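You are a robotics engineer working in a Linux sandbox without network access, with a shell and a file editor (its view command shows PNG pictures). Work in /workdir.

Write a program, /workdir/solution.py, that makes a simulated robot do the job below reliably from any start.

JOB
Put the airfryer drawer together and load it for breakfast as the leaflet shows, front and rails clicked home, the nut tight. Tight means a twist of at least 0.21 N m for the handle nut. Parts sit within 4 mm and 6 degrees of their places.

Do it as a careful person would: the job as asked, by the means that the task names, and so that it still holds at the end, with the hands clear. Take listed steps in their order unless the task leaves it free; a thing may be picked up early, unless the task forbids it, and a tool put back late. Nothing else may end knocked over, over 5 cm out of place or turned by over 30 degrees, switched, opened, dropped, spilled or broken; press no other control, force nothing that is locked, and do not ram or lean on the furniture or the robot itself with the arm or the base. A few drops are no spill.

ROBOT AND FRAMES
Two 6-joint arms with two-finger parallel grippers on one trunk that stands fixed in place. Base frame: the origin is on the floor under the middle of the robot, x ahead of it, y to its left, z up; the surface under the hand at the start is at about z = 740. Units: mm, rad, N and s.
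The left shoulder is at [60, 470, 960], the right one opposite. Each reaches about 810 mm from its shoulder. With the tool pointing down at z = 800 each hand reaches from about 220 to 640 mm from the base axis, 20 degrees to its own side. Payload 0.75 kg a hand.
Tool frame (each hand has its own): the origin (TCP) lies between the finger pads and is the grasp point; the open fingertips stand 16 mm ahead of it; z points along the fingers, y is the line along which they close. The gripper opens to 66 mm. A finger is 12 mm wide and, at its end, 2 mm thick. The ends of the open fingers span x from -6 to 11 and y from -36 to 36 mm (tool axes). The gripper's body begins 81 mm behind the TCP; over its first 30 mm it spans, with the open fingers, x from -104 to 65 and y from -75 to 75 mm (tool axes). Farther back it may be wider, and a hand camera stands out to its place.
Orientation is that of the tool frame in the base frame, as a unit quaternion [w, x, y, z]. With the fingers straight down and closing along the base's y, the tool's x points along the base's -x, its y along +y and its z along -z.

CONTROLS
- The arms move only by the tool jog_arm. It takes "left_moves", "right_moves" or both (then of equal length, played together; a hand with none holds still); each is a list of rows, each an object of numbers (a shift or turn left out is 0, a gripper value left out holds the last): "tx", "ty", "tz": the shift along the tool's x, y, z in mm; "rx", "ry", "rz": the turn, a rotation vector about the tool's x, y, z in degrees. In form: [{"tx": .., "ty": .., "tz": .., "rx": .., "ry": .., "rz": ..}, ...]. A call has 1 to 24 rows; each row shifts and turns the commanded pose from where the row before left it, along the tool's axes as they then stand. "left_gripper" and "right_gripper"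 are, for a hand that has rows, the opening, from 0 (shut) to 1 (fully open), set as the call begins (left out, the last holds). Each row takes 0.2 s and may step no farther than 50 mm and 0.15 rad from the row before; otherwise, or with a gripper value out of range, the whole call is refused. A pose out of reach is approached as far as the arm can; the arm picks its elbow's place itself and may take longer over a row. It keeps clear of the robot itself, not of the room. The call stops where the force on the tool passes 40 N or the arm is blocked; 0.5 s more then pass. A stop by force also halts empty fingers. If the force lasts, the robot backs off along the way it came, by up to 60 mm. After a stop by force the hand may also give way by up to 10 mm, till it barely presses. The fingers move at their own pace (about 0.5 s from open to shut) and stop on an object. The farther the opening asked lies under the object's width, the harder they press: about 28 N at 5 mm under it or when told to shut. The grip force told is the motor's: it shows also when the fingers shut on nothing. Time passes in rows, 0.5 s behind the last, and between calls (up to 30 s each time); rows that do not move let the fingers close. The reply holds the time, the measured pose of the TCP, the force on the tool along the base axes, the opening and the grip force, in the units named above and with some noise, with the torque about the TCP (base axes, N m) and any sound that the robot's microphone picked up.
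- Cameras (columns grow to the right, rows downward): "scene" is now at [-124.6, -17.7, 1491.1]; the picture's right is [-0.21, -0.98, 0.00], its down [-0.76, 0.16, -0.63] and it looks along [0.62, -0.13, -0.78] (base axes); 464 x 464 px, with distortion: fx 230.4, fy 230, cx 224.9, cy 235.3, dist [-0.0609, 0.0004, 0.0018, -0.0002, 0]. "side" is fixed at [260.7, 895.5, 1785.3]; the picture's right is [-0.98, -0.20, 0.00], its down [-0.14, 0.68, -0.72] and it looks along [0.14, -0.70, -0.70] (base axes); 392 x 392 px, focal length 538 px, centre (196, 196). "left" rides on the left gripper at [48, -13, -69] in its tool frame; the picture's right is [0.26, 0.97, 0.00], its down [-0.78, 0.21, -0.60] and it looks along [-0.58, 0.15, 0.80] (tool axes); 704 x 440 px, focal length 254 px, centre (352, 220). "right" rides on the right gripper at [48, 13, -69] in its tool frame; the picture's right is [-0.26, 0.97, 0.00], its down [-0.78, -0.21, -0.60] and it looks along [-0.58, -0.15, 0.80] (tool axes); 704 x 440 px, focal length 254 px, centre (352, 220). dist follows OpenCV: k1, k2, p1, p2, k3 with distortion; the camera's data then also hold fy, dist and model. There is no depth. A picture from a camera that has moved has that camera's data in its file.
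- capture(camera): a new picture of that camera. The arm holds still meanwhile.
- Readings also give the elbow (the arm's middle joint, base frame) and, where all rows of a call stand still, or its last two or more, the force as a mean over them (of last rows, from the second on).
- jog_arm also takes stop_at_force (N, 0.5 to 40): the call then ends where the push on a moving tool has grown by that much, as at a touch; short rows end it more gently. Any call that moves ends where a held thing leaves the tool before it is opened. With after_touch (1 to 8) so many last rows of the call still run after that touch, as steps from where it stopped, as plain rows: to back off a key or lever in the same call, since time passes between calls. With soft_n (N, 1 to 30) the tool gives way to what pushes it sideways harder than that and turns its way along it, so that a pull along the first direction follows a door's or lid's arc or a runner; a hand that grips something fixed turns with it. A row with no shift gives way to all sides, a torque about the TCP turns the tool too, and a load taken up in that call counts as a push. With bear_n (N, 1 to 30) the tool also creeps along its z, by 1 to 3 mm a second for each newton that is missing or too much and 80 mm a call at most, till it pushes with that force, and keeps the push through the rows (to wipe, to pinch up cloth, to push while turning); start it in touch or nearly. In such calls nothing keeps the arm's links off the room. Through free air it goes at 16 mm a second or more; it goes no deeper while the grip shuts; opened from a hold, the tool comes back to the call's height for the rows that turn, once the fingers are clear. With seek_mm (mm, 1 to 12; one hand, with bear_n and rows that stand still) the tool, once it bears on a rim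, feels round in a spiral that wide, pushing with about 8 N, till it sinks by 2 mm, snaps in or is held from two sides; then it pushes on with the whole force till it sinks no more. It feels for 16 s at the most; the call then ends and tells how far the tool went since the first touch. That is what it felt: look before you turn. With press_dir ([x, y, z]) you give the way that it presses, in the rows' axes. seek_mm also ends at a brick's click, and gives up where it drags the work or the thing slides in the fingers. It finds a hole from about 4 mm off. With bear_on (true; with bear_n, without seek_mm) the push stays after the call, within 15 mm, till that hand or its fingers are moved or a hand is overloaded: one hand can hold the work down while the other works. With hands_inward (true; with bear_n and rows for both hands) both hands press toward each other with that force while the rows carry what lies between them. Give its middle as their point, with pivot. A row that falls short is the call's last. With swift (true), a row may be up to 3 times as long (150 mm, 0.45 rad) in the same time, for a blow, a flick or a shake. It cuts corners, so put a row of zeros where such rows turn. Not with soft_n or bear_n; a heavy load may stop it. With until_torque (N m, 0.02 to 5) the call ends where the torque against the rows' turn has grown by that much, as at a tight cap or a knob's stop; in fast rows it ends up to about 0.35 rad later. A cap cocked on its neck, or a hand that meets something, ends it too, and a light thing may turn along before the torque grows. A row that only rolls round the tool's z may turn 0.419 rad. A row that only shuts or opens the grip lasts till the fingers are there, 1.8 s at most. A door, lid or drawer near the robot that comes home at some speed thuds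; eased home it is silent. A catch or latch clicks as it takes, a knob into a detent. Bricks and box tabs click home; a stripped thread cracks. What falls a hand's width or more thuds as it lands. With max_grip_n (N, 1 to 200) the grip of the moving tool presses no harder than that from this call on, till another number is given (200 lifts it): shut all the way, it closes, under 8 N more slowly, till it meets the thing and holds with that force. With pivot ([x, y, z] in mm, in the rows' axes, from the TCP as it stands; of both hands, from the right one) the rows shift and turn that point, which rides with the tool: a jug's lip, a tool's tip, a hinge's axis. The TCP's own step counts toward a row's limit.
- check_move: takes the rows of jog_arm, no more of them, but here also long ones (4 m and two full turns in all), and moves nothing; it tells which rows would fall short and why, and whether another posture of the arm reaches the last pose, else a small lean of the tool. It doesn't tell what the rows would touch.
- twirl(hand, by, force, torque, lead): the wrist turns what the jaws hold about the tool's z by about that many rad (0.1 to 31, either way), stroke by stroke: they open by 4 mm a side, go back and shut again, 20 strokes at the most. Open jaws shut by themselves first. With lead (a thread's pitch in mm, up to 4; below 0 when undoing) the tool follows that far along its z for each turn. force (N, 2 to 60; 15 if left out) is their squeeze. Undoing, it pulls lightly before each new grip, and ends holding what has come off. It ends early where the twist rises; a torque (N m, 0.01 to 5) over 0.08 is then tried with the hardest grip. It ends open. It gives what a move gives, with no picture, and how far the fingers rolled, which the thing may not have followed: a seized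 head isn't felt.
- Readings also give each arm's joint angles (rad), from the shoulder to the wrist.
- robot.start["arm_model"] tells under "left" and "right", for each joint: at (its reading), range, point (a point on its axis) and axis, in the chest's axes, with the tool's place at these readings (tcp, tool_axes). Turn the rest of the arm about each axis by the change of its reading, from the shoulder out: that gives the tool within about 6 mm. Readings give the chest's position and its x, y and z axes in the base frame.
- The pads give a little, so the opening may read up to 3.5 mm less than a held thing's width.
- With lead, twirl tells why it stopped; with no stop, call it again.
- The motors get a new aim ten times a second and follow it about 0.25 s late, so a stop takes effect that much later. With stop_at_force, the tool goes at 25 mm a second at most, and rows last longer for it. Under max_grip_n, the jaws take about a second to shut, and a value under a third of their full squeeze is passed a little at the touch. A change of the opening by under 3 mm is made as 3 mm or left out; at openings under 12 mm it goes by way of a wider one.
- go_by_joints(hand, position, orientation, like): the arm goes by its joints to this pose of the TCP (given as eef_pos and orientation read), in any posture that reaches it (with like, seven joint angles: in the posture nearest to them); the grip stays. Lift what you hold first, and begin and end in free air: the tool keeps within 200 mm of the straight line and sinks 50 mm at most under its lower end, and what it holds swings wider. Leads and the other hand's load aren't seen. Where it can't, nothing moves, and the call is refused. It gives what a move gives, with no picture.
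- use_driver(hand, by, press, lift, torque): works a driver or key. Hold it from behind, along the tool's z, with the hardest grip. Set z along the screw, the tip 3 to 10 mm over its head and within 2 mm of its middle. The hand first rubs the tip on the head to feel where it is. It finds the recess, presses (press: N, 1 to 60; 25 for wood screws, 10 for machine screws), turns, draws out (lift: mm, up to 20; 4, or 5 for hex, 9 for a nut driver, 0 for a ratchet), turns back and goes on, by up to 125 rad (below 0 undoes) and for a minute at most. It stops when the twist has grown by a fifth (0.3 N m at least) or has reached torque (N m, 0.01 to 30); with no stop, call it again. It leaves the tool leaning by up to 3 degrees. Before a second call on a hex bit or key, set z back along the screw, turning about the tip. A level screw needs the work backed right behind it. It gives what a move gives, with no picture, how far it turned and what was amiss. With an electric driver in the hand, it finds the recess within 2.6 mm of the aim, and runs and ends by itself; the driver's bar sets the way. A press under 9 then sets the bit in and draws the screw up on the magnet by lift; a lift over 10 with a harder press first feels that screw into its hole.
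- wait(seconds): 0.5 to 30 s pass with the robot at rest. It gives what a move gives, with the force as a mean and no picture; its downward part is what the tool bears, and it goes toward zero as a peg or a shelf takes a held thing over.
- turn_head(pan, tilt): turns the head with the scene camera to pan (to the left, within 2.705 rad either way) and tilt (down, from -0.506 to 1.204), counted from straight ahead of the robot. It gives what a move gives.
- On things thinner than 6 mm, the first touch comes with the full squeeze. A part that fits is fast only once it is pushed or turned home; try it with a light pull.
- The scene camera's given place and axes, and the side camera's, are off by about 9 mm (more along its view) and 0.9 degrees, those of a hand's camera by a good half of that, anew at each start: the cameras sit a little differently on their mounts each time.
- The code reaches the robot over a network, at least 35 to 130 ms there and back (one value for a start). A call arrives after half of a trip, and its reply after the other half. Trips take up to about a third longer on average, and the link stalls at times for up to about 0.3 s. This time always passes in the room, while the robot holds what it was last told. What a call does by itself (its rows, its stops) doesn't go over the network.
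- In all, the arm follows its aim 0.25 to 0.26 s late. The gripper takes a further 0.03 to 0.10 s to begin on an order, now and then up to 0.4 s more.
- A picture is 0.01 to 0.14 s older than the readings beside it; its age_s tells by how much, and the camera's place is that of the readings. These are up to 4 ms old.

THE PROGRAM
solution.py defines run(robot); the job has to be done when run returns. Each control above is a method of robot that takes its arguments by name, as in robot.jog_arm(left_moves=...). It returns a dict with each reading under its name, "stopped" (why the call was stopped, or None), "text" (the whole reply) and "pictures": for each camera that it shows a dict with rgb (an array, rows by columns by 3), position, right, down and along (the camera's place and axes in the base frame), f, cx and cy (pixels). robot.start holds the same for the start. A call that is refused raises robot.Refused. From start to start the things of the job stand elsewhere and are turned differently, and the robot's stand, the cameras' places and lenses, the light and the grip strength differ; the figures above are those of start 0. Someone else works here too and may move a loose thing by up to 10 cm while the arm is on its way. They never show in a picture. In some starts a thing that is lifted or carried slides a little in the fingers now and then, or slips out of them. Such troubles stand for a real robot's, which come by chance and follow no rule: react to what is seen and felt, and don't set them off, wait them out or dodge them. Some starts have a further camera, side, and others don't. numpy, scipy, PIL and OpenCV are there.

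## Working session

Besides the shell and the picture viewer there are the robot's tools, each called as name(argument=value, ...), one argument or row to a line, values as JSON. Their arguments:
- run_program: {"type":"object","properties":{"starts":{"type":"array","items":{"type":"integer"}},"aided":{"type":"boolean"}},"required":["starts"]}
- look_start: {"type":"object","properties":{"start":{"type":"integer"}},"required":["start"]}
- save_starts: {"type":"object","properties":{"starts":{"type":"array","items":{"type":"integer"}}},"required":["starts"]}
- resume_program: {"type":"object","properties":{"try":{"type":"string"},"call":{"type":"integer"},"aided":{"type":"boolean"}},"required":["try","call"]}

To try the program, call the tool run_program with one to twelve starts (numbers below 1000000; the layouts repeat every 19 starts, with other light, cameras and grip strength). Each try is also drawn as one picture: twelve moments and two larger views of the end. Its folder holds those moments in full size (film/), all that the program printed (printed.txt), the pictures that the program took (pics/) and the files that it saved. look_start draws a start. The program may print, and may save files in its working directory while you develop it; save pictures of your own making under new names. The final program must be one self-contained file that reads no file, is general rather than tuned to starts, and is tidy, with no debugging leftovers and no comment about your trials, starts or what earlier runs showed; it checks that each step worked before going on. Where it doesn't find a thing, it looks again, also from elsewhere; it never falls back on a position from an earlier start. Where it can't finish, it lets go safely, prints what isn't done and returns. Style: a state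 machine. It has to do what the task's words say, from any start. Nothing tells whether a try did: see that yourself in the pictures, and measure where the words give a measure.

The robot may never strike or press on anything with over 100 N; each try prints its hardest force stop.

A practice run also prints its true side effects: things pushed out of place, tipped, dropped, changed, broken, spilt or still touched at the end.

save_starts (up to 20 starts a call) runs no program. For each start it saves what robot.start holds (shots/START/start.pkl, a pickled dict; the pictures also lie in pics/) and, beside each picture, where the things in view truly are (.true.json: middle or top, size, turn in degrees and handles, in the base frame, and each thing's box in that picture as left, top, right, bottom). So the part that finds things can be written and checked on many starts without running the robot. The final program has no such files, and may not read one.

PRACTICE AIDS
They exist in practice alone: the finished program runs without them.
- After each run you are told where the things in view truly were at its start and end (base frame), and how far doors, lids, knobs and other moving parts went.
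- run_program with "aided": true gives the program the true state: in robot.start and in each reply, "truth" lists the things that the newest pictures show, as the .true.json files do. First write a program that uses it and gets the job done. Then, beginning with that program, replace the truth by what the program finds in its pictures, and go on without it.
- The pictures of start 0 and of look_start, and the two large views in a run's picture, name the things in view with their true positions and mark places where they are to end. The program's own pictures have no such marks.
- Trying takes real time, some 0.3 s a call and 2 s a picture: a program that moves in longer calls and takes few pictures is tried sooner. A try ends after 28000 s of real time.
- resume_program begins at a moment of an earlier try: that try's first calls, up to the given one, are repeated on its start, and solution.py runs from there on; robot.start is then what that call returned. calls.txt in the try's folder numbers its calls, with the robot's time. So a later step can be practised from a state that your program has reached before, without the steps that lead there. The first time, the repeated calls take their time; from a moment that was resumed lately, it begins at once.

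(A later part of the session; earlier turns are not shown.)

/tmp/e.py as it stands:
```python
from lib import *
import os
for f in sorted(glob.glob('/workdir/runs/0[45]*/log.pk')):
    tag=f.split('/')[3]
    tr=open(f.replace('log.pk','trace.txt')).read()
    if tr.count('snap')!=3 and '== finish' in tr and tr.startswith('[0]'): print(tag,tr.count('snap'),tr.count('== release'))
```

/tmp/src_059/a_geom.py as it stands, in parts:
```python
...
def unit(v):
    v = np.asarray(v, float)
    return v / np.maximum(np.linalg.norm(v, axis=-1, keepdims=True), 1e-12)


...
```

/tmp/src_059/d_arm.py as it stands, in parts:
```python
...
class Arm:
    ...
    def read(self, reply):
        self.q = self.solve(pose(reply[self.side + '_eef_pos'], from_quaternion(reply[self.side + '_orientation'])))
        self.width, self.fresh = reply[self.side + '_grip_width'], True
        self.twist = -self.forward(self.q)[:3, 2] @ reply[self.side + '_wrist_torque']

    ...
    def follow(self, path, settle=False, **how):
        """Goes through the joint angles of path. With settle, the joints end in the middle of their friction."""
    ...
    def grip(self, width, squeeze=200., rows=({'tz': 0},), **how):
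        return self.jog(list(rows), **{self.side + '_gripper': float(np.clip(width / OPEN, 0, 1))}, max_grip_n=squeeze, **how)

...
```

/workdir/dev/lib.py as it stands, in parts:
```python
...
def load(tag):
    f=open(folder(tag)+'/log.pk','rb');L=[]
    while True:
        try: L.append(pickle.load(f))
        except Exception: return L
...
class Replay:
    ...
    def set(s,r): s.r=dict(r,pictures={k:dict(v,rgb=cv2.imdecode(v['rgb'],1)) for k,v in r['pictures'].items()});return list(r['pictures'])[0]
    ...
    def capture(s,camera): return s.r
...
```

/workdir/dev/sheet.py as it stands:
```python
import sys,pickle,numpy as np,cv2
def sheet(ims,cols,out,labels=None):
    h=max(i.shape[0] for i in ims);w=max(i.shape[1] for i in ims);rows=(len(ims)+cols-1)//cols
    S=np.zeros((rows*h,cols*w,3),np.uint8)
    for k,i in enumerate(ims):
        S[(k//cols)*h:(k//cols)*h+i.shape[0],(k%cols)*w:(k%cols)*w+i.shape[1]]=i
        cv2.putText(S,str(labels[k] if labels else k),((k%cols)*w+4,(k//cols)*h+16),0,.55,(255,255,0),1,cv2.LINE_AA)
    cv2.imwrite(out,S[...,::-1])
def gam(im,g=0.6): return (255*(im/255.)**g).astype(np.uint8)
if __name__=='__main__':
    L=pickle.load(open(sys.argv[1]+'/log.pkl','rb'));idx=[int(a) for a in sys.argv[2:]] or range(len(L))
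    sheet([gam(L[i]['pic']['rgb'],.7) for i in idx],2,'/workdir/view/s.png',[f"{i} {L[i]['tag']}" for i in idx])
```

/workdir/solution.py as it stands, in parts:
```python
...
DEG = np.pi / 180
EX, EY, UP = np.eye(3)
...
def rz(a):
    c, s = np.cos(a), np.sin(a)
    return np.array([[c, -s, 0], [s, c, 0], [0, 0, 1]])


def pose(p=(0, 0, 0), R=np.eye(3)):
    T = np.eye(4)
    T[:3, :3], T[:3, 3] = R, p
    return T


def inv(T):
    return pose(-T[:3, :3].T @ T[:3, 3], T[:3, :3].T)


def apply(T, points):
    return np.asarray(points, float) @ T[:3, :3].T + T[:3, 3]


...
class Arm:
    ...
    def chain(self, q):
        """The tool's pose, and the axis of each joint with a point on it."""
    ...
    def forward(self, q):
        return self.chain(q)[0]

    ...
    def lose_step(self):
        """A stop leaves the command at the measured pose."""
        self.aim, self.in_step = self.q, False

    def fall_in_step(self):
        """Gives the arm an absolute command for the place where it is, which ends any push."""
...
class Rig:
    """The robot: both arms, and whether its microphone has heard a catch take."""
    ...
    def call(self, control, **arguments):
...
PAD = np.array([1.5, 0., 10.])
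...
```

```bash
cd /workdir; cat > /tmp/probe_tail.py <<'E'
np.set_printoptions(precision=1,suppress=True)
def show(robot,tag,cam):
    r=robot.capture(camera=cam);t={x['name']:x for x in r.get('truth',[])}
    if 'drawer front' in t and 'fryer pan' in t:
        p,f=t['fryer pan'],t['drawer front'];P=pose(np.array(p['centre'])-[0,0,41],rz(p['yaw']*DEG))@pose((-11.5,0,0))
        print(tag,np.round(apply(inv(P),f['centre'])-[121.3,0,52]),'t',f['tilt'],'pan',p['centre'],p['tilt'])
K=np.array([43,265,227,10,37,10.])
def run(robot):
    rig=Rig(robot);arm=min(rig.arms.values(),key=lambda a:abs(a.width-19.5));s=arm.side;o='left' if s=='right' else 'right'
    show(robot,'now',o)
    arm.lose_step();arm.fall_in_step();show(robot,'in step',o)
    for force in FORCES:
        T,ax,pt=arm.chain(arm.q);J=np.cross(ax,apply(T,PAD)-pt).T;d=J@(J.T@(-UP*force)/K)/1000
        print('lean',np.arccos(-T[2,2])/DEG,'give',d)
        step=T[:3,:3].T@(d*[1,1,0])*SHARE/10
        rows=[{'tz':0}]*4+[dict(zip(('tx','ty','tz'),map(float,step)))]*10+[{'tz':0}]*3
        r=rig.call('jog_arm',**{s+'_moves':rows},bear_n=force,press_dir=(T[:3,:3].T@-UP).tolist())
        print(force,r.get(s+'_mean force'),r[s+'_wrist_force'],r.get('heard'),r['stopped'],arm.forward(arm.q)[:3,3]-T[:3,3])
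        arm.aim=arm.q;arm.fall_in_step();show(robot,'after',o)
        if rig.clicked: break
E
cat > /tmp/mk.sh <<'E'
cd /workdir; (cat src/a_*.py src/d_*.py; echo "PAD=np.array([1.5,0,10.]);$1"; cat /tmp/probe_tail.py) > solution.py
E
sh /tmp/mk.sh "FORCES=(16.,20.,24.);SHARE=1."; head -20 solution.py
```

```text
import contextlib
import heapq
import itertools

import cv2
import numpy as np
from scipy.spatial import ConvexHull
from scipy.spatial.transform import Rotation

DEG = np.pi / 180
EX, EY, UP = np.eye(3)


# ---------------------------------------------------------------- poses

def rot(v):
    """Rotation matrix of a rotation vector."""
    return cv2.Rodrigues(np.asarray(v, float))[0]
```

resume_program(
  try="059_start1011",
  call=174,
  aided=true,
)

```text
start 1011: the program ran to its end; ended at 344 s after 12 calls; force stops 0; side effects: fry front is still touched; picture: runs/062_start1011/film.png
truly, at the start (base frame, mm): fryer pan middle [495.0, -111.0, 789.0], turned -90.0 degrees; drawer handle middle [365.0, -280.0, 757.0], turned -90.0 degrees; crisper plate middle [545.0, 127.0, 773.0], turned -69.0 degrees; teal egg mould middle [277.0, 242.0, 768.0], turned 124.0 degrees; orange egg mould middle [298.0, 123.0, 768.0], turned -108.0 degrees; orange egg mould middle [355.0, 205.0, 768.0], turned -90.0 degrees; teal egg mould middle [472.0, 381.0, 760.0], turned -95.0 degrees; sausage spit middle [436.0, -404.0, 763.0], turned -90.0 degrees; sausage spit middle [436.0, -444.0, 763.0], turned -90.0 degrees; sausage spit middle [436.0, -484.0, 763.0], turned -90.0 degrees; sausage spit middle [436.0, -524.0, 763.0], turned -90.0 degrees; drawer front middle [500.0, -304.0, 790.0], turned -90.0 degrees; handle nut middle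 [308.0, -280.0, 755.0], turned -90.0 degrees; notched rail middle [365.0, -100.0, 761.0], turned -90.0 degrees; notched rail middle [313.0, -100.0, 761.0], turned -90.0 degrees; white kitchen board middle [440.0, -120.0, 755.0], turned -90.0 degrees
truly, at the end (base frame, mm): fryer pan middle [402.0, -31.0, 790.0], turned -60.0 degrees; drawer handle middle [365.0, -280.0, 757.0], turned -90.0 degrees; crisper plate middle [545.0, 127.0, 773.0], turned -69.0 degrees; teal egg mould middle [277.0, 242.0, 768.0], turned 124.0 degrees; orange egg mould middle [298.0, 123.0, 768.0], turned -108.0 degrees; orange egg mould middle [355.0, 205.0, 768.0], turned -90.0 degrees; teal egg mould middle [472.0, 381.0, 760.0], turned -95.0 degrees; sausage spit middle [436.0, -404.0, 763.0], turned -90.0 degrees; sausage spit middle [436.0, -444.0, 763.0], turned -90.0 degrees; sausage spit middle [436.0, -484.0, 763.0], turned -90.0 degrees; sausage spit middle [436.0, -524.0, 763.0], turned -90.0 degrees; drawer front middle [458.0, -127.0, 802.0], turned -60.0 degrees; handle nut middle [308.0, -280.0, 755.0], turned -90.0 degrees; notched rail middle [591.0, -466.0, 761.0], turned -88.0 degrees; notched rail middle [534.0, 274.0, 761.0], turned 10.0 degrees; white kitchen board middle [440.0, -120.0, 755.0], turned -90.0 degrees
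now [1. 0. 8.] t 4 pan [402.0, -31.0, 789.0] 0
in step [1. 0. 8.] t 4 pan [402.0, -31.0, 789.0] 0
lean 7.657812020295748 give [ -4.8 -12.5 -24. ]
16.0 [5.29, 7.42, 15.67] [3.8, 6.2, 15.5] None None [ 0.2 -0.9 -1.4]
after [1. 0. 7.] t 4 pan [402.0, -31.0, 789.0] 0
lean 10.018766662020637 give [ -7.7 -16.5 -30.6]
20.0 [4.92, 7.62, 18.65] [4.5, 6.5, 19.0] None None [-0.2 -0.8 -1. ]
after [1. 0. 6.] t 3 pan [402.0, -31.0, 789.0] 0
lean 13.704729817069223 give [-12.1 -20.7 -38. ]
24.0 [5.67, 8.58, 22.66] [4.7, 7.9, 23.9] None None [-0.1 -1.  -4.4]
after [1. 0. 1.] t 3 pan [402.0, -31.0, 790.0] 0
```

```bash
cd /workdir; python3 - <<'E'
s=open('/tmp/probe_tail.py').read()
s=s[:s.index('    for force in FORCES')]+'''    arm.grip(26.);show(robot,'open',o);arm.grip(0);show(robot,'shut',o)
    for force,share,how in TRIES:
        q0=arm.q.copy()
        T,ax,pt=arm.chain(arm.q);J=np.cross(ax,apply(T,PAD)-pt).T;d=J@(J.T@(-UP*force)/K)/1000
        way=unit(d*[share,share,1])
        try: r=rig.call('jog_arm',**{s+'_moves':[{'tz':0}]*8},bear_n=force,press_dir=(T[:3,:3].T@way).tolist(),**how)
        except Trouble as t: print(t);continue
        print(force,share,how,'lean',round(np.arccos(-T[2,2])/DEG,1),'give',d,'mean',r.get(s+'_mean force'),r[s+'_wrist_force'],r.get('heard'),r['stopped'],arm.forward(arm.q)[:3,3]-T[:3,3],'dq',(arm.q-q0)/DEG)
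        arm.aim=arm.q;arm.fall_in_step();show(robot,'after',o)
        if rig.clicked: break
        arm.grip(26.);arm.follow([q0],settle=True);show(robot,'open',o);arm.grip(0)
'''
open('/tmp/probe_tail.py','w').write(s)
E
sh /tmp/mk.sh "TRIES=[(8.,0,{}),(8.,.5,{}),(8.,1,{}),(8.,0,dict(soft_n=1.)),(12.,0,{}),(12.,.5,{}),(12.,0,dict(soft_n=1.)),(16.,.5,{}),(20.,.5,{})]"
```

```text
(no output)
```

resume_program(
  try="059_start1011",
  call=174,
  aided=true,
)

```text
start 1011: the program ran to its end; ended at 342 s after 17 calls; force stops 0; side effects: fry front is still touched; picture: runs/063_start1011/film.png
truly, at the start (base frame, mm): fryer pan middle [495.0, -111.0, 789.0], turned -90.0 degrees; drawer handle middle [365.0, -280.0, 757.0], turned -90.0 degrees; crisper plate middle [545.0, 127.0, 773.0], turned -69.0 degrees; teal egg mould middle [277.0, 242.0, 768.0], turned 124.0 degrees; orange egg mould middle [298.0, 123.0, 768.0], turned -108.0 degrees; orange egg mould middle [355.0, 205.0, 768.0], turned -90.0 degrees; teal egg mould middle [472.0, 381.0, 760.0], turned -95.0 degrees; sausage spit middle [436.0, -404.0, 763.0], turned -90.0 degrees; sausage spit middle [436.0, -444.0, 763.0], turned -90.0 degrees; sausage spit middle [436.0, -484.0, 763.0], turned -90.0 degrees; sausage spit middle [436.0, -524.0, 763.0], turned -90.0 degrees; drawer front middle [500.0, -304.0, 790.0], turned -90.0 degrees; handle nut middle [308.0, -280.0, 755.0], turned -90.0 degrees; notched rail middle [365.0, -100.0, 761.0], turned -90.0 degrees; notched rail middle [313.0, -100.0, 761.0], turned -90.0 degrees; white kitchen board middle [440.0, -120.0, 755.0], turned -90.0 degrees
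truly, at the end (base frame, mm): fryer pan middle [402.0, -31.0, 789.0], turned -60.0 degrees; drawer handle middle [365.0, -280.0, 757.0], turned -90.0 degrees; crisper plate middle [545.0, 127.0, 773.0], turned -69.0 degrees; teal egg mould middle [277.0, 242.0, 768.0], turned 124.0 degrees; orange egg mould middle [298.0, 123.0, 768.0], turned -108.0 degrees; orange egg mould middle [355.0, 205.0, 768.0], turned -90.0 degrees; teal egg mould middle [472.0, 381.0, 760.0], turned -95.0 degrees; sausage spit middle [436.0, -404.0, 763.0], turned -90.0 degrees; sausage spit middle [436.0, -444.0, 763.0], turned -90.0 degrees; sausage spit middle [436.0, -484.0, 763.0], turned -90.0 degrees; sausage spit middle [436.0, -524.0, 763.0], turned -90.0 degrees; drawer front middle [457.0, -126.0, 800.0], turned -60.0 degrees; handle nut middle [308.0, -280.0, 755.0], turned -90.0 degrees; notched rail middle [591.0, -466.0, 761.0], turned -88.0 degrees; notched rail middle [534.0, 274.0, 761.0], turned 10.0 degrees; white kitchen board middle [440.0, -120.0, 755.0], turned -90.0 degrees
now [1. 0. 8.] t 4 pan [402.0, -31.0, 789.0] 0
in step [1. 0. 8.] t 4 pan [402.0, -31.0, 789.0] 0
open [-0.  0.  1.] t 0 pan [402.0, -31.0, 789.0] 0
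shut [1. 0. 1.] t 2 pan [402.0, -31.0, 789.0] 0
8.0 0 {} lean 7.8 give [ -2.4  -6.3 -12. ] mean [-0.14, 0.18, 8.35] [0.2, 0.4, 11.8] None None [ 0.8  0.6 -0.6] dq [-0.  -0.   0.2  0.1 -0.6 -0.1]
after [0. 1. 0.] t 2 pan [402.0, -31.0, 789.0] 0
open [-1.  1.  1.] t 0 pan [402.0, -31.0, 789.0] 0
8.0 0.5 {} lean 7.8 give [ -2.5  -6.3 -12.1] mean [5.02, 5.38, 7.44] [4.2, 5.9, 10.0] snap None [-0.6  1.8 -2.1] dq [ 0.2 -0.6  1.6  0.2 -2.4 -0. ]
after [-0.  0.  0.] t 0 pan [402.0, -31.0, 789.0] 0
```

```bash
cd /workdir; sh /tmp/mk.sh "TRIES=[(12.,0,{}),(12.,.5,{}),(12.,0,dict(soft_n=1.)),(16.,.5,{}),(20.,.5,{}),(25.,.5,{}),(30.,.5,{})]"
```

```text
(no output)
```

resume_program(
  try="048_start323",
  call=295,
  aided=true,
)

```text
start 323: the program ran to its end; ended at 572 s after 52 calls; force stops 0; side effects: fry front is still touched; picture: runs/064_start323/film.png
truly, at the start (base frame, mm): fryer pan middle [495.0, -111.0, 789.0], turned -90.0 degrees; drawer handle middle [365.0, -280.0, 757.0], turned -90.0 degrees; crisper plate middle [535.0, 117.0, 773.0], turned -19.0 degrees; teal egg mould middle [280.0, 211.0, 768.0], turned -127.0 degrees; orange egg mould middle [352.0, 76.0, 768.0], turned -170.0 degrees; orange egg mould middle [360.0, 167.0, 768.0], turned 88.0 degrees; teal egg mould middle [411.0, 311.0, 768.0], turned 70.0 degrees; sausage spit middle [436.0, -404.0, 763.0], turned -90.0 degrees; sausage spit middle [436.0, -444.0, 763.0], turned -90.0 degrees; sausage spit middle [436.0, -484.0, 763.0], turned -90.0 degrees; sausage spit middle [436.0, -524.0, 763.0], turned -90.0 degrees; drawer front middle [500.0, -304.0, 790.0], turned -90.0 degrees; handle nut middle [308.0, -280.0, 755.0], turned -90.0 degrees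; notched rail middle [365.0, -100.0, 761.0], turned -90.0 degrees; notched rail middle [322.0, -116.0, 753.0], turned 82.0 degrees; white kitchen board middle [440.0, -120.0, 755.0], turned -90.0 degrees
truly, at the end (base frame, mm): fryer pan middle [390.0, -57.0, 789.0], turned -60.0 degrees; drawer handle middle [366.0, -279.0, 757.0], turned -90.0 degrees; crisper plate middle [535.0, 118.0, 773.0], turned -19.0 degrees; teal egg mould middle [280.0, 211.0, 768.0], turned -127.0 degrees; orange egg mould middle [313.0, 85.0, 768.0], turned -169.0 degrees; orange egg mould middle [360.0, 168.0, 768.0], turned 88.0 degrees; teal egg mould middle [411.0, 312.0, 768.0], turned 70.0 degrees; sausage spit middle [437.0, -404.0, 763.0], turned -90.0 degrees; sausage spit middle [437.0, -444.0, 763.0], turned -90.0 degrees; sausage spit middle [437.0, -484.0, 763.0], turned -90.0 degrees; sausage spit middle [437.0, -524.0, 763.0], turned -90.0 degrees; drawer front middle [446.0, -151.0, 800.0], turned -59.0 degrees; handle nut middle [309.0, -280.0, 755.0], turned -90.0 degrees; notched rail middle [587.0, -426.0, 761.0], turned -89.0 degrees; notched rail middle [523.0, 277.0, 761.0], turned -163.0 degrees; white kitchen board middle [440.0, -119.0, 755.0], turned -90.0 degrees
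now [-0.  0. -1.] t 1 pan [389.0, -56.0, 790.0] 0
in step [-0.  0. -1.] t 0 pan [389.0, -56.0, 790.0] 0
open [-0.  0.  0.] t 0 pan [389.0, -56.0, 789.0] 0
shut [-0.  0.  0.] t 0 pan [389.0, -56.0, 789.0] 0
12.0 0 {} lean 9.7 give [ -7.7  -7.4 -16.5] mean [-4.61, -3.01, 12.61] [-7.7, -5.2, 13.4] None None [ 0.6  0.  -0.5] dq [-0.1 -0.1  0.3  0.3 -0.6 -0.2]
after [-0.  0.  0.] t 0 pan [389.0, -56.0, 789.0] 0
open [-0.  0.  0.] t 0 pan [389.0, -56.0, 789.0] 0
12.0 0.5 {} lean 9.6 give [ -7.8  -7.3 -16.4] mean [0.75, 0.34, 12.31] [0.5, -0.4, 16.5] None None [ 0.3 -0.2 -0.3] dq [-0.1 -0.6  1.2  0.1 -1.9  0.1]
after [-1.  1.  0.] t 0 pan [390.0, -57.0, 789.0] 0
open [-1.  1.  0.] t 0 pan [390.0, -57.0, 789.0] 0
12.0 0 {'soft_n': 1.0} lean 9.6 give [ -7.8  -7.2 -16.4] mean [-5.99, -5.43, 12.02] [-11.8, -10.8, 13.1] None None [ 0.4  0.  -0.2] dq [ 0.  -0.2  0.4 -0.1 -0.7  0.2]
after [-0.  0.  0.] t 0 pan [390.0, -57.0, 789.0] 0
open [-0.  0.  0.] t 0 pan [390.0, -57.0, 789.0] 0
16.0 0.5 {} lean 9.5 give [-10.3  -9.7 -21.8] mean [-2.4, -1.8, 15.0] [-5.7, -5.4, 18.7] None None [ 0.4 -0.2 -0.4] dq [-0.1 -0.7  1.6  0.1 -2.4  0. ]
after [-1.  1.  0.] t 0 pan [390.0, -57.0, 789.0] 0
open [-1.  1.  0.] t 0 pan [390.0, -57.0, 789.0] 0
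20.0 0.5 {} lean 9.4 give [-12.8 -12.2 -27.2] mean [-2.38, -2.18, 17.48] [-6.9, -4.3, 24.2] None None [ 0.4 -0.3 -0.4] dq [-0.  -1.   2.2 -0.1 -3.3  0.2]
after [-0.  1.  0.] t 0 pan [390.0, -57.0, 789.0] 0
open [-0.  1.  0.] t 0 pan [390.0, -57.0, 789.0] 0
25.0 0.5 {} lean 9.7 give [-16.  -15.5 -34.1] mean [-0.52, -0.67, 19.15] [-3.3, -3.0, 29.7] None None [ 0.4 -0.4 -0.4] dq [-0.1 -1.2  2.6  0.  -3.9  0.2]
after [-0. -0.  0.] t 0 pan [390.0, -57.0, 789.0] 0
open [-0. -0.  0.] t 0 pan [390.0, -57.0, 789.0] 0
30.0 0.5 {} lean 9.8 give [-19.2 -18.5 -41.1] mean [-2.94, -2.12, 21.18] [-5.4, -4.5, 33.9] None None [ 0.4 -0.3 -0.5] dq [-0.  -1.5  3.3  0.  -4.9  0.2]
after [-0.  1.  0.] t 0 pan [390.0, -57.0, 789.0] 0
```

```bash
cd /workdir/dev; export OMP_NUM_THREADS=1 OPENBLAS_NUM_THREADS=1 PYTHONPATH=.:$PYTHONPATH; cat > /tmp/d.py <<'E'
from lib import *
L=load('048_start323')
for n,c,ar,r,S in L:
    if 288<=n<=298: print(n,c,r.get('clock'),r.get('right_wrist_force'),r.get('right_eef_pos'),r.get('heard'),[l for l in r['text'].split('\n') if any(w in l for w in('heard','sound','snap','click'))], sorted(set(r)-set(L[280][3])-set(L[283][3])))
print(L[294][3]['text'][:600])
E
python3 /tmp/d.py; cp /tmp/e.py ./_e.py; python3 _e.py; rm _e.py
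```

```text
288 jog_arm 516.7 [-6.5, -2.4, 1.7] [439.1, -139.3, 854.7] None [] []
289 jog_arm 517.8 [-0.8, 1.1, 2.4] [439.2, -139.1, 851.9] None [] []
290 jog_arm 518.8 [0.5, 2.1, 3.4] [439.1, -139.1, 849.4] None [] []
291 jog_arm 519.9 [1.9, 3.2, 4.3] [439.4, -139.2, 847.0] None [] []
292 jog_arm 520.9 [0.0, 3.2, 6.9] [439.2, -139.4, 844.9] None [] []
293 jog_arm 522.0 [2.1, 4.1, 10.1] [439.4, -139.3, 844.3] None [] []
294 capture None None None None [] ['pictures', 'taken']
295 capture None None None None [] ['pictures', 'taken']
296 jog_arm 525.1 [-3.4, 0.2, 16.5] [438.6, -138.3, 843.0] None [] ['left_mean force', 'right_mean force']
297 go_by_joints 526.0 [1.9, 3.7, -0.7] [438.4, -138.2, 843.2] None [] []
298 capture None None None None [] ['pictures', 'taken']
taken
041_start207 2 14
048_start323 2 14
052_start413 4 15
```

```bash
cd /workdir/dev; grep -n "snap\|== fetch rail\|== fetch front\|!!" ../runs/052_start413/trace.txt | cut -c1-130; grep -n "snap\|== fetch rail\|== fetch front\|!!\|push_home" ../runs/041_start207/trace.txt | cut -c1-130; grep -n "^def " ../src/k_plan.py; sed -n '/^def takes/,/^def plan_clearing/p' ../src/k_plan.py
```

```text
5:[33] == fetch rail cost 2.2 left tilt -30 at [ 0.  0. 11.] to [457.  244.5] (86 s, real 177, cpu 32)
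15:[60] == fetch rail cost 0.8 right tilt 0 at [ 0.  0. 11.] to [ 628.  -455.1] (145 s, real 232, cpu 40)
71:[188] == fetch front cost 2.1 right tilt 0 at [ 0.  0. 76.] final (351 s, real 458, cpu 73)
100:[246]    jog_arm: stopped in row 8 (right hand): it sank and bears again, or is held from two sides; the commanded pose is now
108:[253] !! release: the right hand was stopped: stopped in row 3 (right hand): the force on the tool passed its limit at 40 N (t
112:[259] == fetch front cost 5.2 right tilt -20 at [ 0.  0. 76.] final (463 s, real 586, cpu 86)
119:[274]    jog_arm: None snap
326:[882] == fetch rail cost 0.5 left tilt -20 at [ 0.  0. 11.] final (1536 s, real 1609, cpu 156)
347:[922] !! push_home: the rail did not click home
366:[949] !! push_home: the rail did not click home
376:[961] == fetch rail cost 4.2 left tilt -20 at [ 0.  0. 11.] final (1647 s, real 1749, cpu 175)
398:[1007]    jog_arm: None snap
406:[1014] == fetch rail cost 0.4 right tilt 0 at [ 0.  0. 11.] final (1716 s, real 1827, cpu 185)
425:[1056]    jog_arm: None snap
519:[1224] !! fit_in: the right hand was stopped on its way: stopped in row 7 (right hand): the held thing left the tool; the comm
522:[1225] !! recover: the spit has left the fingers
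566:[1277] !! The drawer is put together and loaded.
15:[54] == fetch rail cost 5.8 left tilt -30 at [-40.   0.  11.] to [368.3 244.1] (127 s, real 222, cpu 38)
25:[78] == fetch rail cost 0.6 right tilt 0 at [ 0.  0. 11.] to [ 383.9 -229.8] (169 s, real 255, cpu 44)
63:[177] == fetch front cost 1.9 right tilt 0 at [ 0.  0. 76.] final (359 s, real 401, cpu 64)
77:[214] == push_home  (411 s, real 444, cpu 67)
78:[215]    jog_arm: None snap
265:[882] == fetch rail cost 1.2 left tilt -30 at [ 0.  0. 11.] final (1563 s, real 1239, cpu 125)
284:[923] == push_home  (1627 s, real 1284, cpu 130)
298:[951] !! push_home: the rail did not click home
313:[971] == push_home  (1681 s, real 1352, cpu 141)
329:[1000] == fetch rail cost 0.3 right tilt 0 at [ 0.  0. 11.] final (1727 s, real 1437, cpu 163)
334:[1015] !! fetch: the right hand was stopped in lifting: stopped in row 8 (right hand): the held thing left the tool; the comma
337:[1016] !! recover: the rail has left the fingers
341:[1020] == fetch rail cost 1.7 right tilt 0 at [40.  0. 11.] final (1766 s, real 1458, cpu 167)
357:[1056] == push_home  (1827 s, real 1508, cpu 176)
360:[1061]    jog_arm: None snap
469:[1232] !! The drawer is put together and loaded.
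15:def cheapest(*plans):
19:def in_order(costs, most):
25:def efforts(hand, grasps, poses, rise, taking=False):
35:def try_seats(world):
47:def seating_efforts(hand, part, seats, chosen=True):
55:def tightness(world, hand, part, T, grasp, near, taking=False):
67:def neighbours(world, part):
71:def takes(world, part, hand):
85:def plan_direct(world, part, starts, targets, ends):
99:def meetings(part):
105:def plan_handover(world, part, starts, targets, ends):
131:def plan_way(world, part, starts, targets, ends):
138:def ground(corners, step=12.):
146:def grounds(world, but):
154:def ground_gaps(corners, poses, points):
164:def free_spots(world, part, reserved):
186:def plan_aside(world, part, starts, seatings, reserved, station):
203:def on_its_face(part):
207:def rocking(T):
214:def sliding(T):
219:def poking(T, poke):
225:def plan_poking(world, front):
239:def plan_clearing(world, part, way, wanted=()):
249:def plan_fitting(world, part):
269:def plan_making_room(world, part):
297:def elbow_room(part):
302:def drawer_ground(T, part):
307:def nut_grips(seat):
312:def fitting_costs(world, part, poses):
325:def station_costs(world, poses):
340:def plan_drag(world, fixed, reluctance, hemmed=None):
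392:def hems_in(T, part):
397:def plan_pull(world, way):
def takes(world, part, hand):
    """For each grasp, the cost of taking a part from where it lies, and the twin of its pose that serves best."""
    grasps, twins, known, near = GRASPS[part.kind.name], part.kind.twins, {}, neighbours(world, part)
    if part.carried:
        return np.array([0 if grasp is hand.grasp else np.inf for grasp in grasps]), twins[:1] * len(grasps)
    costs = .5 * efforts(hand, grasps, part.T @ np.array(twins), 35, taking=True)
    for k, g in zip(*np.nonzero(np.isfinite(costs))):
        key = np.round(twins[k] @ grasps[g].take + .0123, 2).tobytes()
        if key not in known:
            known[key] = tightness(world, hand, part, part.T @ twins[k], grasps[g], near, taking=True)
        costs[k, g] += known[key]
    return costs.min(0), [twins[k] for k in costs.argmin(0)]


def plan_direct(world, part, starts, targets, ends):
    """The best way for one hand; starts holds what takes tells, and ends the costs by target and grasp, for each hand."""
    grasps, near, best = GRASPS[part.kind.name], neighbours(world, part), None
    for hand, (costs, twins) in starts.items():
        total = costs + ends[hand]
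        for t, g in in_order(total, 250):
            if best and total[t, g] >= best.cost:
                break
            cost = total[t, g] + tightness(world, hand, part, targets[t], grasps[g], near)
            if np.isfinite(cost):
                best = cheapest(best, Plan(cost, part, hand, grasps[g], twins[g], targets[t]))
    return best


def meetings(part):
    """Poses of a part in the air between the hands."""
    return np.array([pose((x, 0, 960), rz(yaw * DEG) @ ry(pitch * DEG) @ rx(roll * DEG)) @ pose(-part.kind.middle)
                     for x in (330, 400) for yaw in range(0, 360, 30) for pitch in (-25, 0, 25) for roll in range(0, 360, 45)])


def plan_handover(world, part, starts, targets, ends):
    """The best way on which one hand passes a part to the other."""
    grasps, places, near, best = GRASPS[part.kind.name], meetings(part), neighbours(world, part), None
    there = {hand: efforts(hand, grasps, places, 0) for hand in world.hands.values()}
    tips, wrists = np.array([(grasp.point, apply(grasp.T, (-20, 0, -100))) for grasp in grasps]).swapaxes(0, 1)
    crowded = (np.linalg.norm(tips - tips[:, None], axis=2) < 30) | (np.linalg.norm(wrists - wrists[:, None], axis=2) < 155)
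    for giver, (costs, twins) in starts.items():
        taker = world.other(giver)
        giving, taking = there[giver] + costs, there[taker] + ends[taker].min(0) + REGRASP
        pairs = np.array([(column[:, None] + taking).min(0) for column in giving.T])
        for a, b in in_order(np.where(crowded, np.inf, pairs), 1500):
            if best and pairs[a, b] >= best.cost:
                break
            first, second = grasps[a], grasps[b]
            place = places[np.argmin(giving[:, a] + taking[:, b])]
            if all(least_gap(giver.bodies(backed(place @ first.T, one), first.opening),
                             taker.bodies(backed(place @ second.T, other), second.opening), 12, 12) >= 12
                   for one, other in ((0, 0), (0, 30), (30, 0))):
                for t, in in_order(ends[taker][:, b], 10):
                    cost = (pairs[a, b] + ends[taker][t, b] - ends[taker][:, b].min()
                            + tightness(world, taker, part, targets[t], second, near))
                    if np.isfinite(cost):
                        best = cheapest(best, Plan(cost, part, giver, first, twins[a], targets[t], place, second))
    return best


def plan_way(world, part, starts, targets, ends):
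    plan = plan_direct(world, part, starts, targets, ends)
    if part.kind.passable and (plan is None or plan.cost > REGRASP + 1):
        plan = cheapest(plan, plan_handover(world, part, starts, targets, ends))
    return plan


def ground(corners, step=12.):
    """Points all over the ground that lies under a convex body."""
    rim = cv2.convexHull(corners[:, :2].astype(np.float32))[:, 0].astype(float)
    edge = np.vstack([np.linspace(a, b, int(np.linalg.norm(b - a) / step) + 2)[:-1] for a, b in zip(rim, np.roll(rim, -1, 0))])
    points = np.vstack([edge.mean(0) + (edge - edge.mean(0)) * share for share in (1, .66, .33)])
    return points[np.unique(np.round(points / step * 2), axis=0, return_index=True)[1]]


def grounds(world, but):
    """The ground that each loose part takes up, and the rack."""
    taken = {part: ground(apply(part.T, part.shape.all)) for part in world.parts
             if part.found and part is not but and not part.rides_on(but) and not part.carried}
    taken[world.board] = ground(apply(world.board.T, np.vstack(world.board.shape.corners[1:])))
    return taken


def ground_gaps(corners, poses, points):
    """How far the ground under a convex body keeps from points, in each of many upright poses."""
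    reach = (corners[:, :2] @ FAN.T).max(0).astype(np.float32)
    gaps = []
    for T in np.array_split(poses, len(poses) * len(points) // 20000 + 1):
        local = ((points - T[:, None, :2, 3]) @ T[:, :2, :2]).astype(np.float32)
        gaps.append((np.tensordot(FAN, local, (1, 2)) - reach[:, None, None]).max(0).min(1))
    return np.concatenate(gaps)


def free_spots(world, part, reserved):
    """Upright poses of a part on each half of the board, clear of the others and of reserved ground, and a cost for each."""
    B, taken = world.board.T, [reserved, *grounds(world, part).values()]
    corners = .75 * box(*np.c_[part.shape.low, part.shape.high].ravel())
    spots = [(part.came_from, 8.)] if part.carried and part.came_from is not None else []
    for half in (1, -1):
        draws, found = world.rng.uniform((0, -1, -1), 1, (2500, 3)) * [half * BOARD_HALF[0], BOARD_HALF[1], np.pi], []
        for scatter in (1., .5, 0.):
            seen_as = nudged(part.kind.rests[0][0], np.c_[draws[:, :2], np.zeros((len(draws), 3)), draws[:, 2]])
            on_board = corners @ seen_as[:, :2, :3].transpose(0, 2, 1) + seen_as[:, None, :2, 3]
            usable = np.all(np.abs(on_board) < BOARD_HALF - 10, (1, 2)) & ((B @ seen_as)[:, 0, 3] < 630)
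            draws, poses = draws[usable], B @ seen_as[usable]
            room = np.min([ground_gaps(part.shape.all, poses, points) for points in taken], 0)
            found += [(T, np.square(max(0, 45 - gap) / 18)) for T, gap in zip(poses, room) if gap > 12]
            if len(found) > 150:
                break
            best = draws[distinct(draws * [1, 1, part.shape.radius], room, 30, 40)]
            draws = np.repeat(best, 25, 0) + world.rng.normal(size=(25 * len(best), 3)) * scatter * [15, 15, .25]
        spots += sorted(found, key=lambda spot: spot[1])[:220]
    return np.array([T for T, _ in spots]), np.array([cost for _, cost in spots])


def plan_aside(world, part, starts, seatings, reserved, station):
    """The best way to set a part down upright where it is out of the way, and easily taken once the pan is at its station."""
    spots, costs = free_spots(world, part, reserved)
    if not len(spots):
        return None
    grasps, hands = GRASPS[part.kind.name], list(starts)
    there = {hand: .5 * efforts(hand, grasps, spots, 35) for hand in hands}
    by_detour = min(each.min() for each in seatings.values()) + 2 * REGRASP if part.detours < 2 else np.inf
    onward = np.array([there[hand] + np.minimum(seatings[hand], by_detour) for hand in hands])
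    near = [(world.pan.shape, station)] + [(other.shape, other.seat.on(station)) for other in world.leaflet[:world.leaflet.index(part)][:2]]
    for k, spot in enumerate(spots):
        costs[k] += next((onward[h, k, g] for h, g in in_order(onward[:, k], 8)
                          if least_gap(hands[h].bodies(spot @ grasps[g].take, grasps[g].opening), near, 12., 12.) >= 12), np.inf)
    from_above = [grasp.cost if grasp.T[2, 2] < -.3 else np.inf for grasp in grasps]
    return plan_way(world, part, starts, spots, {hand: there[hand] + from_above + costs[:, None] for hand in hands})


def on_its_face(part):
    return part.kind.name == 'front' and part.parent is None and part.T[2, 0] < -.9


def rocking(T):
    """The poses of a front that lies on its face at T as it is rocked back over the edge of its boss."""
    edge, heading = np.array([37.5, 0, 22.5]), rz(np.arctan2(-T[0, 1], T[1, 1]))
    foot = np.r_[apply(T, edge)[:2], apply(T, KINDS['front'].shape.all)[:, 2].min()]
    return [T] + [pose(foot, heading @ ry(tilt * DEG)) @ pose(-edge) for tilt in range(90, 49, -10)]


def sliding(T):
    """The poses of a front that lies on its face at T as it is pushed along by its foot."""
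    return [pose(way * T[:3, 2] * [1, 1, 0]) @ T for way in range(0, 51, 10)]


def poking(T, poke):
    """The poses of the tool whose fingertips rock it or push it so."""
    steps = rocking(T) if poke in ROCKS else sliding(T)
    return np.array([pose(apply(step, poke.point) - apply(T, poke.point)) @ backed(T @ poke.T, 6) for step in steps])


def plan_poking(world, front):
    """The best way to rock back a front that lies on its face, where no grasp takes it, or else to give it room for that."""
    near = neighbours(world, front)
    for pokes, end in ((ROCKS, rocking(front.T)[-1]), (SHOVES, sliding(front.T)[-1])):
        if front.detours < 6 and least_gap([(front.shape, end)], near, 6., 6.) >= 6:
            plans = [Plan(poke.cost + strain(hand, tools).max(), front, hand, poke, np.eye(4), end)
                     for hand in world.hands.values() for poke in pokes for tools in [poking(front.T, poke)]
                     if all(world.clear(hand.bodies(T, 0.), near, 6.) for T in tools)]
            plan = cheapest(*(plan for plan in plans if np.isfinite(plan.cost)))
            if plan:
                return plan
    return None


def plan_clearing(world, part, way, wanted=()):
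```

```bash
cd /workdir/dev; sed -n '1,14p;25,70p;239,296p' ../src/k_plan.py; sh tr.sh 052_start413 240 280 190; sh tr.sh 041_start207 915 975 170
```

```text
# ---------------------------------------------------------------- planning how a part gets to its place

REGRASP = 3.
FAN = np.array([rz(a)[:2, 0] for a in np.arange(16) * np.pi / 8], np.float32)


class Plan:
    """A hand takes a part with a grasp, perhaps passes it on at a meeting, and it ends at target."""

    def __init__(self, cost, part, hand, grasp, twin, target, meeting=None, second=None):
        self.cost, self.part, self.hand, self.grasp, self.start = cost, part, hand, grasp, part.T @ twin
        self.target, self.meeting, self.second, self.final = target, meeting, second, False


def efforts(hand, grasps, poses, rise, taking=False):
    """For each pose of a part and each grasp, how awkward it is to hold or take the part there, and so high above."""
    T = np.asarray(poses)[:, None] @ np.array([grasp.take if taking else grasp.T for grasp in grasps])
    costs, near = np.full(T.shape[:2], np.inf), hand.arm.stretch(T) < REACH
    costs[near] = strain(hand, T[near])
    if rise:
        costs[near] += np.where(np.isfinite(strain(hand, lifted(T[near], rise))), 0, np.inf)
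    return costs


def try_seats(world):
    """Notes for each seat the cost of each grasp, by the room that the parts before it leave to the fingers."""
    near = [(world.pan.shape, np.eye(4))]
    for part in world.leaflet:
        T, costs = part.seat.on(np.eye(4)), []
        for grasp in GRASPS[part.kind.name]:
            room = min(least_gap(hand_bodies(backed(T @ grasp.T, way), grasp.release), near, 6., 1.) for way in (0, 25))
            costs.append(grasp.cost + (6 - room) / 4 if grasp.seats and room >= 1 else np.inf)
        part.seat.costs = np.array(costs)
        near.append((part.shape, T))


def seating_efforts(hand, part, seats, chosen=True):
    """For each pose of its seat and each chosen grasp, how awkward it is to put a part in."""
    grasps, usable = GRASPS[part.kind.name], np.flatnonzero(np.isfinite(part.seat.costs) & chosen)
    costs = np.full((len(seats), len(grasps)), np.inf)
    costs[:, usable] = efforts(hand, [grasps[g] for g in usable], seats, part.seat.entry + 22)
    return costs + part.seat.costs


def tightness(world, hand, part, T, grasp, near, taking=False):
    """A cost for how little room the fingers have to take or leave a part at T; infinite if there is none."""
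    room, tool, width = (6., T @ grasp.take, grasp.opening) if taking else (6., T @ grasp.T, grasp.release)
    near = near + [(other.shape, T @ inv(part.T) @ other.T) for other in world.things if other.rides_on(part)]
    for way in (0, 25):
        bodies = hand.bodies(backed(tool, way), width)
        room = least_gap(bodies, near, room, .5)
        if room < .5 or not world.clear(bodies, [(world.board.shape, world.board.T)] + [(part.shape, T)] * (not grasp.inside), .2):
            return np.inf
    return (6 - room) / 4


def neighbours(world, part):
    return world.obstacles(but=(part, world.board), hands=())


def plan_clearing(world, part, way, wanted=()):
    """The best way to take a part out of the way on which the pan is to be dragged, and off other ground that is wanted."""
    if on_its_face(part):
        return plan_poking(world, part)
    starts = {hand: takes(world, part, hand) for hand in world.hands.values()}
    seatings = {hand: np.minimum(seating_efforts(hand, part, [part.seat.on(way[-1])]), 20) for hand in starts}
    reserved = np.vstack([ground(apply(T, world.pan.shape.all), 25) for T in way] + [drawer_ground(way[-1], part), *wanted])
    return plan_aside(world, part, starts, seatings, reserved, way[-1])


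def plan_fitting(world, part):
    """The best way to put a part into its seat, or else somewhere from where it can be put there."""
    if on_its_face(part):
        return plan_poking(world, part)
    starts, near = {hand: takes(world, part, hand) for hand in world.hands.values()}, neighbours(world, part)
    seatings = {hand: seating_efforts(hand, part, [part.seat.T]) for hand in starts}
    for hand, costs in seatings.items():
        for g in np.flatnonzero(np.isfinite(costs)):
            costs[0, g] += np.inf if np.isinf(tightness(world, hand, part, part.seat.T, GRASPS[part.kind.name][g], near)) else 0
    plan = plan_way(world, part, starts, [part.seat.T], seatings)
    if plan:
        plan.final = True
    if part.detours < 6 and (plan is None or plan.cost > REGRASP + min(costs.min() for costs in seatings.values()) + 1):
        detour = plan_aside(world, part, starts, seatings, drawer_ground(world.pan.T, part), world.pan.T)
        if detour:
            detour.cost += REGRASP + 2 * part.detours
        plan = cheapest(plan, detour)
    return plan


def plan_making_room(world, part):
    """The best way to take away one of the nearest loose parts without which there would be a way for this one."""
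    others = [other for other in world.parts if other.found and other.parent is None and other.detours < 4
              and other not in (part, world.pan, *world.spits)]
    plan, hidden = None, []
    for other in sorted(others, key=lambda other: np.linalg.norm(other.middle - part.middle)):
        hidden.append(other)
        other.found = False
        plan = plan_fitting(world, part)
        if plan:
            break
    for other in hidden:
        other.found = True
    if plan is None:
        return None
    wanted = [ground(apply(T, part.shape.all)) for T in (plan.start, plan.target)]
    hidden.sort(key=lambda other: ground_gaps(other.shape.all, other.T[None], np.vstack(wanted))[0])
    return next(filter(None, (plan_clearing(world, other, [world.pan.T], wanted) for other in hidden[:3])), None)


# ---------------------------------------------------------------- planning where the pan goes

DRAWER = np.vstack([box(-95, 118, -85, 85, 0, 1), box(118, 222, -20, 20, 0, 1)])
STRIDE, SWING, FIRST_DRAG, SECOND_DRAG = 20., 15 * DEG, 1.2, 14.
CLEARING = {'rail': 1., 'mould': 2., 'nut': 2., 'handle': 2.5, 'front': 9., 'plate': 5., 'spit': 30., 'board': 99.}
DETOUR = {'rail': .5, 'mould': 3., 'nut': 3., 'handle': 3., 'front': 4., 'plate': 8., 'spit': 6.}


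[240] look l board:0.82/32 pan:0.73/53 front:0.69/27 mould:0.71/44 seat [2.7 -0.5 31.5] rot[0.3 -0.2 -0.2]
[241] look r front:0.72/102 seat [3.7 0.3 30.4] rot[0.1 -0.2 -0.2] grip [2.6 -0.1 2.4] rot[-4.4 -0.8 -0. ] w19.6
[243] sink 27:3.1,1.4,1.6 24:3.2,1.4,4.4
[244] look r front:0.73/102 seat [3.4 3.4 27.9] rot[0.4 -0.2 0.2] grip [2.6 -0.1 2.4] rot[-4.4 -0.8 -0. ] w19.6
[245] look l board:0.82/32 pan:0.79/53 front:0.78/28 mould:0.71/44 seat [0.2 0.8 29.5] rot[0.5 2.4 -0.1]
[246] jog_arm: stopped in row 8 (right hand): it sank and bears again, or is held from two sides
[246] seek [[-2.0, 0.2, -24.8]]
[248] look r front:0.82/80 seat [-3.5 -3. -3.1] rot[0.5 0.5 -0.1] grip [1.7 -0.7 3.3] rot[-3.5 -2.9 -0.2] w19.8
[249] look l board:0.82/33 pan:0.79/52 front:0.79/38 mould:0.72/44 seat [1.8 -2.5 -2.6] rot[-1.3 1.1 -1.8]
[249] == push_home (437 s
[249] == release (437 s
[251] jog_arm: stopped in row 10 (right hand): the force on the tool passed its limit at 40 N (the readings are from after th 
[253] jog_arm: stopped in row 3 (right hand): the force on the tool passed its limit at 40 N (the readings are from after the pop
[253] !! release: the right hand was stopped: stopped in row 3 (right hand): the force on the tool passed its limit at 40 N (the readings are from after the stop)
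[253] == recover (445 s
[254] == search pan (448 s
[259] look r board:0.79/65 pan:0.25/66 front:0.18/30 mould:0.63/26 rail:0.78/31 
[259] == fetch front cost 5.2 right tilt -20 at [0. 0. 76.] final (463 s
[262] look r board:0.85/36 pan:0.78/40 front:0.80/75 
[264] look r pan:0.84/26 front:0.82/75 
[269] closed 19.6 [-0.3 0. -0.5] rot[0. -0. 0.]
[272] look l pan:0.72/49 front:0.83/29 plate:0.84/28 seat [0.3 -1.4 1.3] rot[-0. -1.1 -0.5]
[273] look r front:0.81/57 seat [-0.5 -0.7 2. ] rot[-0. -0.6 -0.3] grip [-0.2 -0.3 0.4] rot[-0.2 0.1 0.2] w19.6
[273] == push_home (491 s
[274] jog_arm: None snap
[276] look r front:0.78/65 seat [1.3 0.8 0.1] rot[-0.3 -1.3 -0.3] grip [0.5 -0.1 -0.4] rot[-0.9 -1.1 0.9] w19.6
[277] look l pan:0.74/49 front:0.80/29 plate:0.85/28 seat [1.1 0.1 0.6] rot[-0.3 -1.4 -0.2]
[277] == release (495 s
[279] == check (500 s
[280] look l pan:0.75/49 front:0.83/34 plate:0.84/28 
[922] sink 20:-0.2,-0.7,0.2 17:0.4,-0.6,0.6 14:-0.3,-0.8,-0.6 11:-0.8,-0.5,-1.0 8:-0.2,-0.6,1.3 5:-0.5,-0.4,-0.8 2:-0.4,-0.4,1.7 -1:-0.1,-0.3,4.3
[923] look l plate:0.76/63 mould:0.81/38 mould:0.78/31 rail:0.79/123 seat [-1.5 -0.8 4.1] rot[-1.1 -1.8 -0. ] grip [-0.6 0.2 1. ] rot[0.8 2.8 -0.3] w10.0
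[923] == push_home (1627 s
[926] sink -1:1.8,-0.9,4.0 -1:3.2,-1.0,4.0 -1:4.6,-0.8,4.1
[927] look l plate:0.79/65 mould:0.81/39 mould:0.77/28 rail:0.80/126 seat [-2.7 -0.4 3.4] rot[0. -0.3 0.1] grip [-0.8 0.2 1.3] rot[0.7 2.7 0.2] w10.0
[930] look l plate:0.80/70 mould:0.80/38 mould:0.77/30 rail:0.79/126 seat [-1.7 -0.6 3.3] rot[-0.6 -0. -0. ] grip [-0.4 -0.1 1.6] rot[-0.9 1.4 0. ] w10.0
[933] sink -1:1.9,-0.4,4.0 -1:3.5,-0.5,4.0 -1:4.7,-0.4,3.9
[934] look l plate:0.80/73 mould:0.80/39 mould:0.79/29 rail:0.80/122 seat [-2.5 -0.5 3.1] rot[-0.3 -0.5 0. ] grip [-0.8 -0.2 2.1] rot[-0.9 1.5 0.3] w10.0
[937] look l plate:0.79/70 mould:0.80/39 mould:0.80/32 rail:0.79/124 seat [-1.2 -0.7 2.2] rot[-1.2 -0.5 -0.2] grip [-0.6 -0.5 3.1] rot[-2.8 -0.1 0.7] w10.0
[940] sink -1:1.7,-0.6,3.9 -1:3.1,-0.6,4.0 -1:4.5,-0.5,4.2
[941] look l plate:0.79/72 mould:0.80/40 mould:0.81/31 rail:0.79/123 seat [-2. -0.6 3.8] rot[0.2 0.3 -0.1] grip [-0.4 -0.4 3.7] rot[-2.5 -0.6 0.5] w10.1
[944] look l plate:0.79/69 mould:0.80/39 mould:0.79/32 rail:0.53/123 seat [0.7 -1.3 -0.4] rot[-0.4 -2. 1.8] grip [-0.5 0.1 3.3] rot[-3. -0. 2.6] w10.2
[946] look r board:0.80/33 pan:0.63/46 front:0.83/35 plate:0.78/34 rail:0.81/51 rail:0.83/35 seat [-0.8 -0.5 2.6] rot[-1.1 -0.7 -0.3]
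[947] look l plate:0.79/70 mould:0.81/40 mould:0.81/31 rail:0.78/109 seat [-0.8 -0.8 2.9] rot[-0.9 -0.8 -0.3] grip [-0.2 -0.6 6.9] rot[-4.4 -1.2 1. ] w10.1
[950] look r board:0.81/34 pan:0.69/60 front:0.82/35 plate:0.77/32 rail:0.83/41 rail:0.83/35 seat [-2.8 -0.8 17.4] rot[-0.2 -0.9 0. ]
[951] look l plate:0.80/65 mould:0.81/39 mould:0.78/46 rail:0.46/109 seat [-2.2 -0.3 17.5] rot[-0.5 -0.8 -0.1] grip [-0.2 -0.6 6.9] rot[-4.5 -1.2 1. ] w10.0
[951] !! push_home: the rail did not click home
[951] == recover (1655 s
[952] look l plate:0.80/65 mould:0.82/39 mould:0.79/45 rail:0.78/109 seat [-1.8 -0. 16.9] rot[1.6 -1.9 0.2] grip [-0.5 -0.3 6.2] rot[-2.5 -0. 0.2] w10.0
[954] look l board:0.85/25 plate:0.81/51 mould:0.81/37 mould:0.80/44 rail:0.76/109 seat [-2.9 0.8 43.2] rot[1.6 -1.4 0.3] grip [-0.8 -0.3 6.5] rot[-2.3 0. 0.3] w10.0
[954] == think_again (1660 s
[954] == fit_in rail (1660 s
[956] look l board:0.85/25 plate:0.82/50 mould:0.79/38 mould:0.79/44 rail:0.77/125 seat [-0.2 2.9 42.5] rot[0.6 -0.3 0.3] grip [-0.8 -0.2 6.8] rot[-2.1 0.1 0.2] w10.0
[956] vagueness 8.24
[958] look r board:0.83/51 pan:0.65/64 front:0.80/37 plate:0.80/51 mould:0.63/28 mould:0.65/28 rail:0.80/51 rail:0.77/29 seat [-0.9 2.6 43.4] rot[0.7 0.3 0.3]
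[959] look l board:0.85/26 plate:0.82/49 mould:0.81/37 mould:0.81/44 rail:0.77/125 seat [-1. 2.5 43. ] rot[0.6 0.3 0.3] grip [-0.9 -0.2 7.2] rot[-1.8 -0.2 0.2] w10.0
[959] == insert (1669 s
[961] look r board:0.84/39 pan:0.66/63 front:0.82/37 plate:0.79/52 mould:0.62/27 mould:0.65/28 rail:0.81/46 rail:0.78/31 seat [-0.3 0.6 22.6] rot[0.1 0. 0.1]
[962] look l plate:0.80/63 mould:0.82/39 mould:0.81/47 rail:0.80/125 seat [-0.4 0.3 22.4] rot[0.3 -0.1 0.3] grip [-0.9 -0.1 7.2] rot[-1.5 -0.2 0.3] w10.0
[970] sink 19:-0.6,-0.4,0.1 16:0.1,-1.1,1.9 13:0.4,-0.4,0.8 10:-0.8,-0.9,-1.3 7:-1.2,-0.3,-1.7 4:-1.1,-0.3,-1.4 1:-0.9,-0.2,1.4 -2:-0.6,0.1,4.1
[971] look l plate:0.79/72 mould:0.80/40 mould:0.81/29 rail:0.77/125 seat [-2. -0.5 2.8] rot[-0.6 -0.2 -0. ] grip [-1.2 -0.2 7.9] rot[-1.9 -0. 0.5] w10.0
[971] == push_home (1681 s
[974] look l plate:0.79/69 mould:0.81/40 mould:0.79/31 rail:0.54/126 seat [1.6 -1.2 -0.9] rot[0.1 -4.5 1.2] grip [-1.3 0.6 7. ] rot[-1.3 3.1 1. ] w10.0
```

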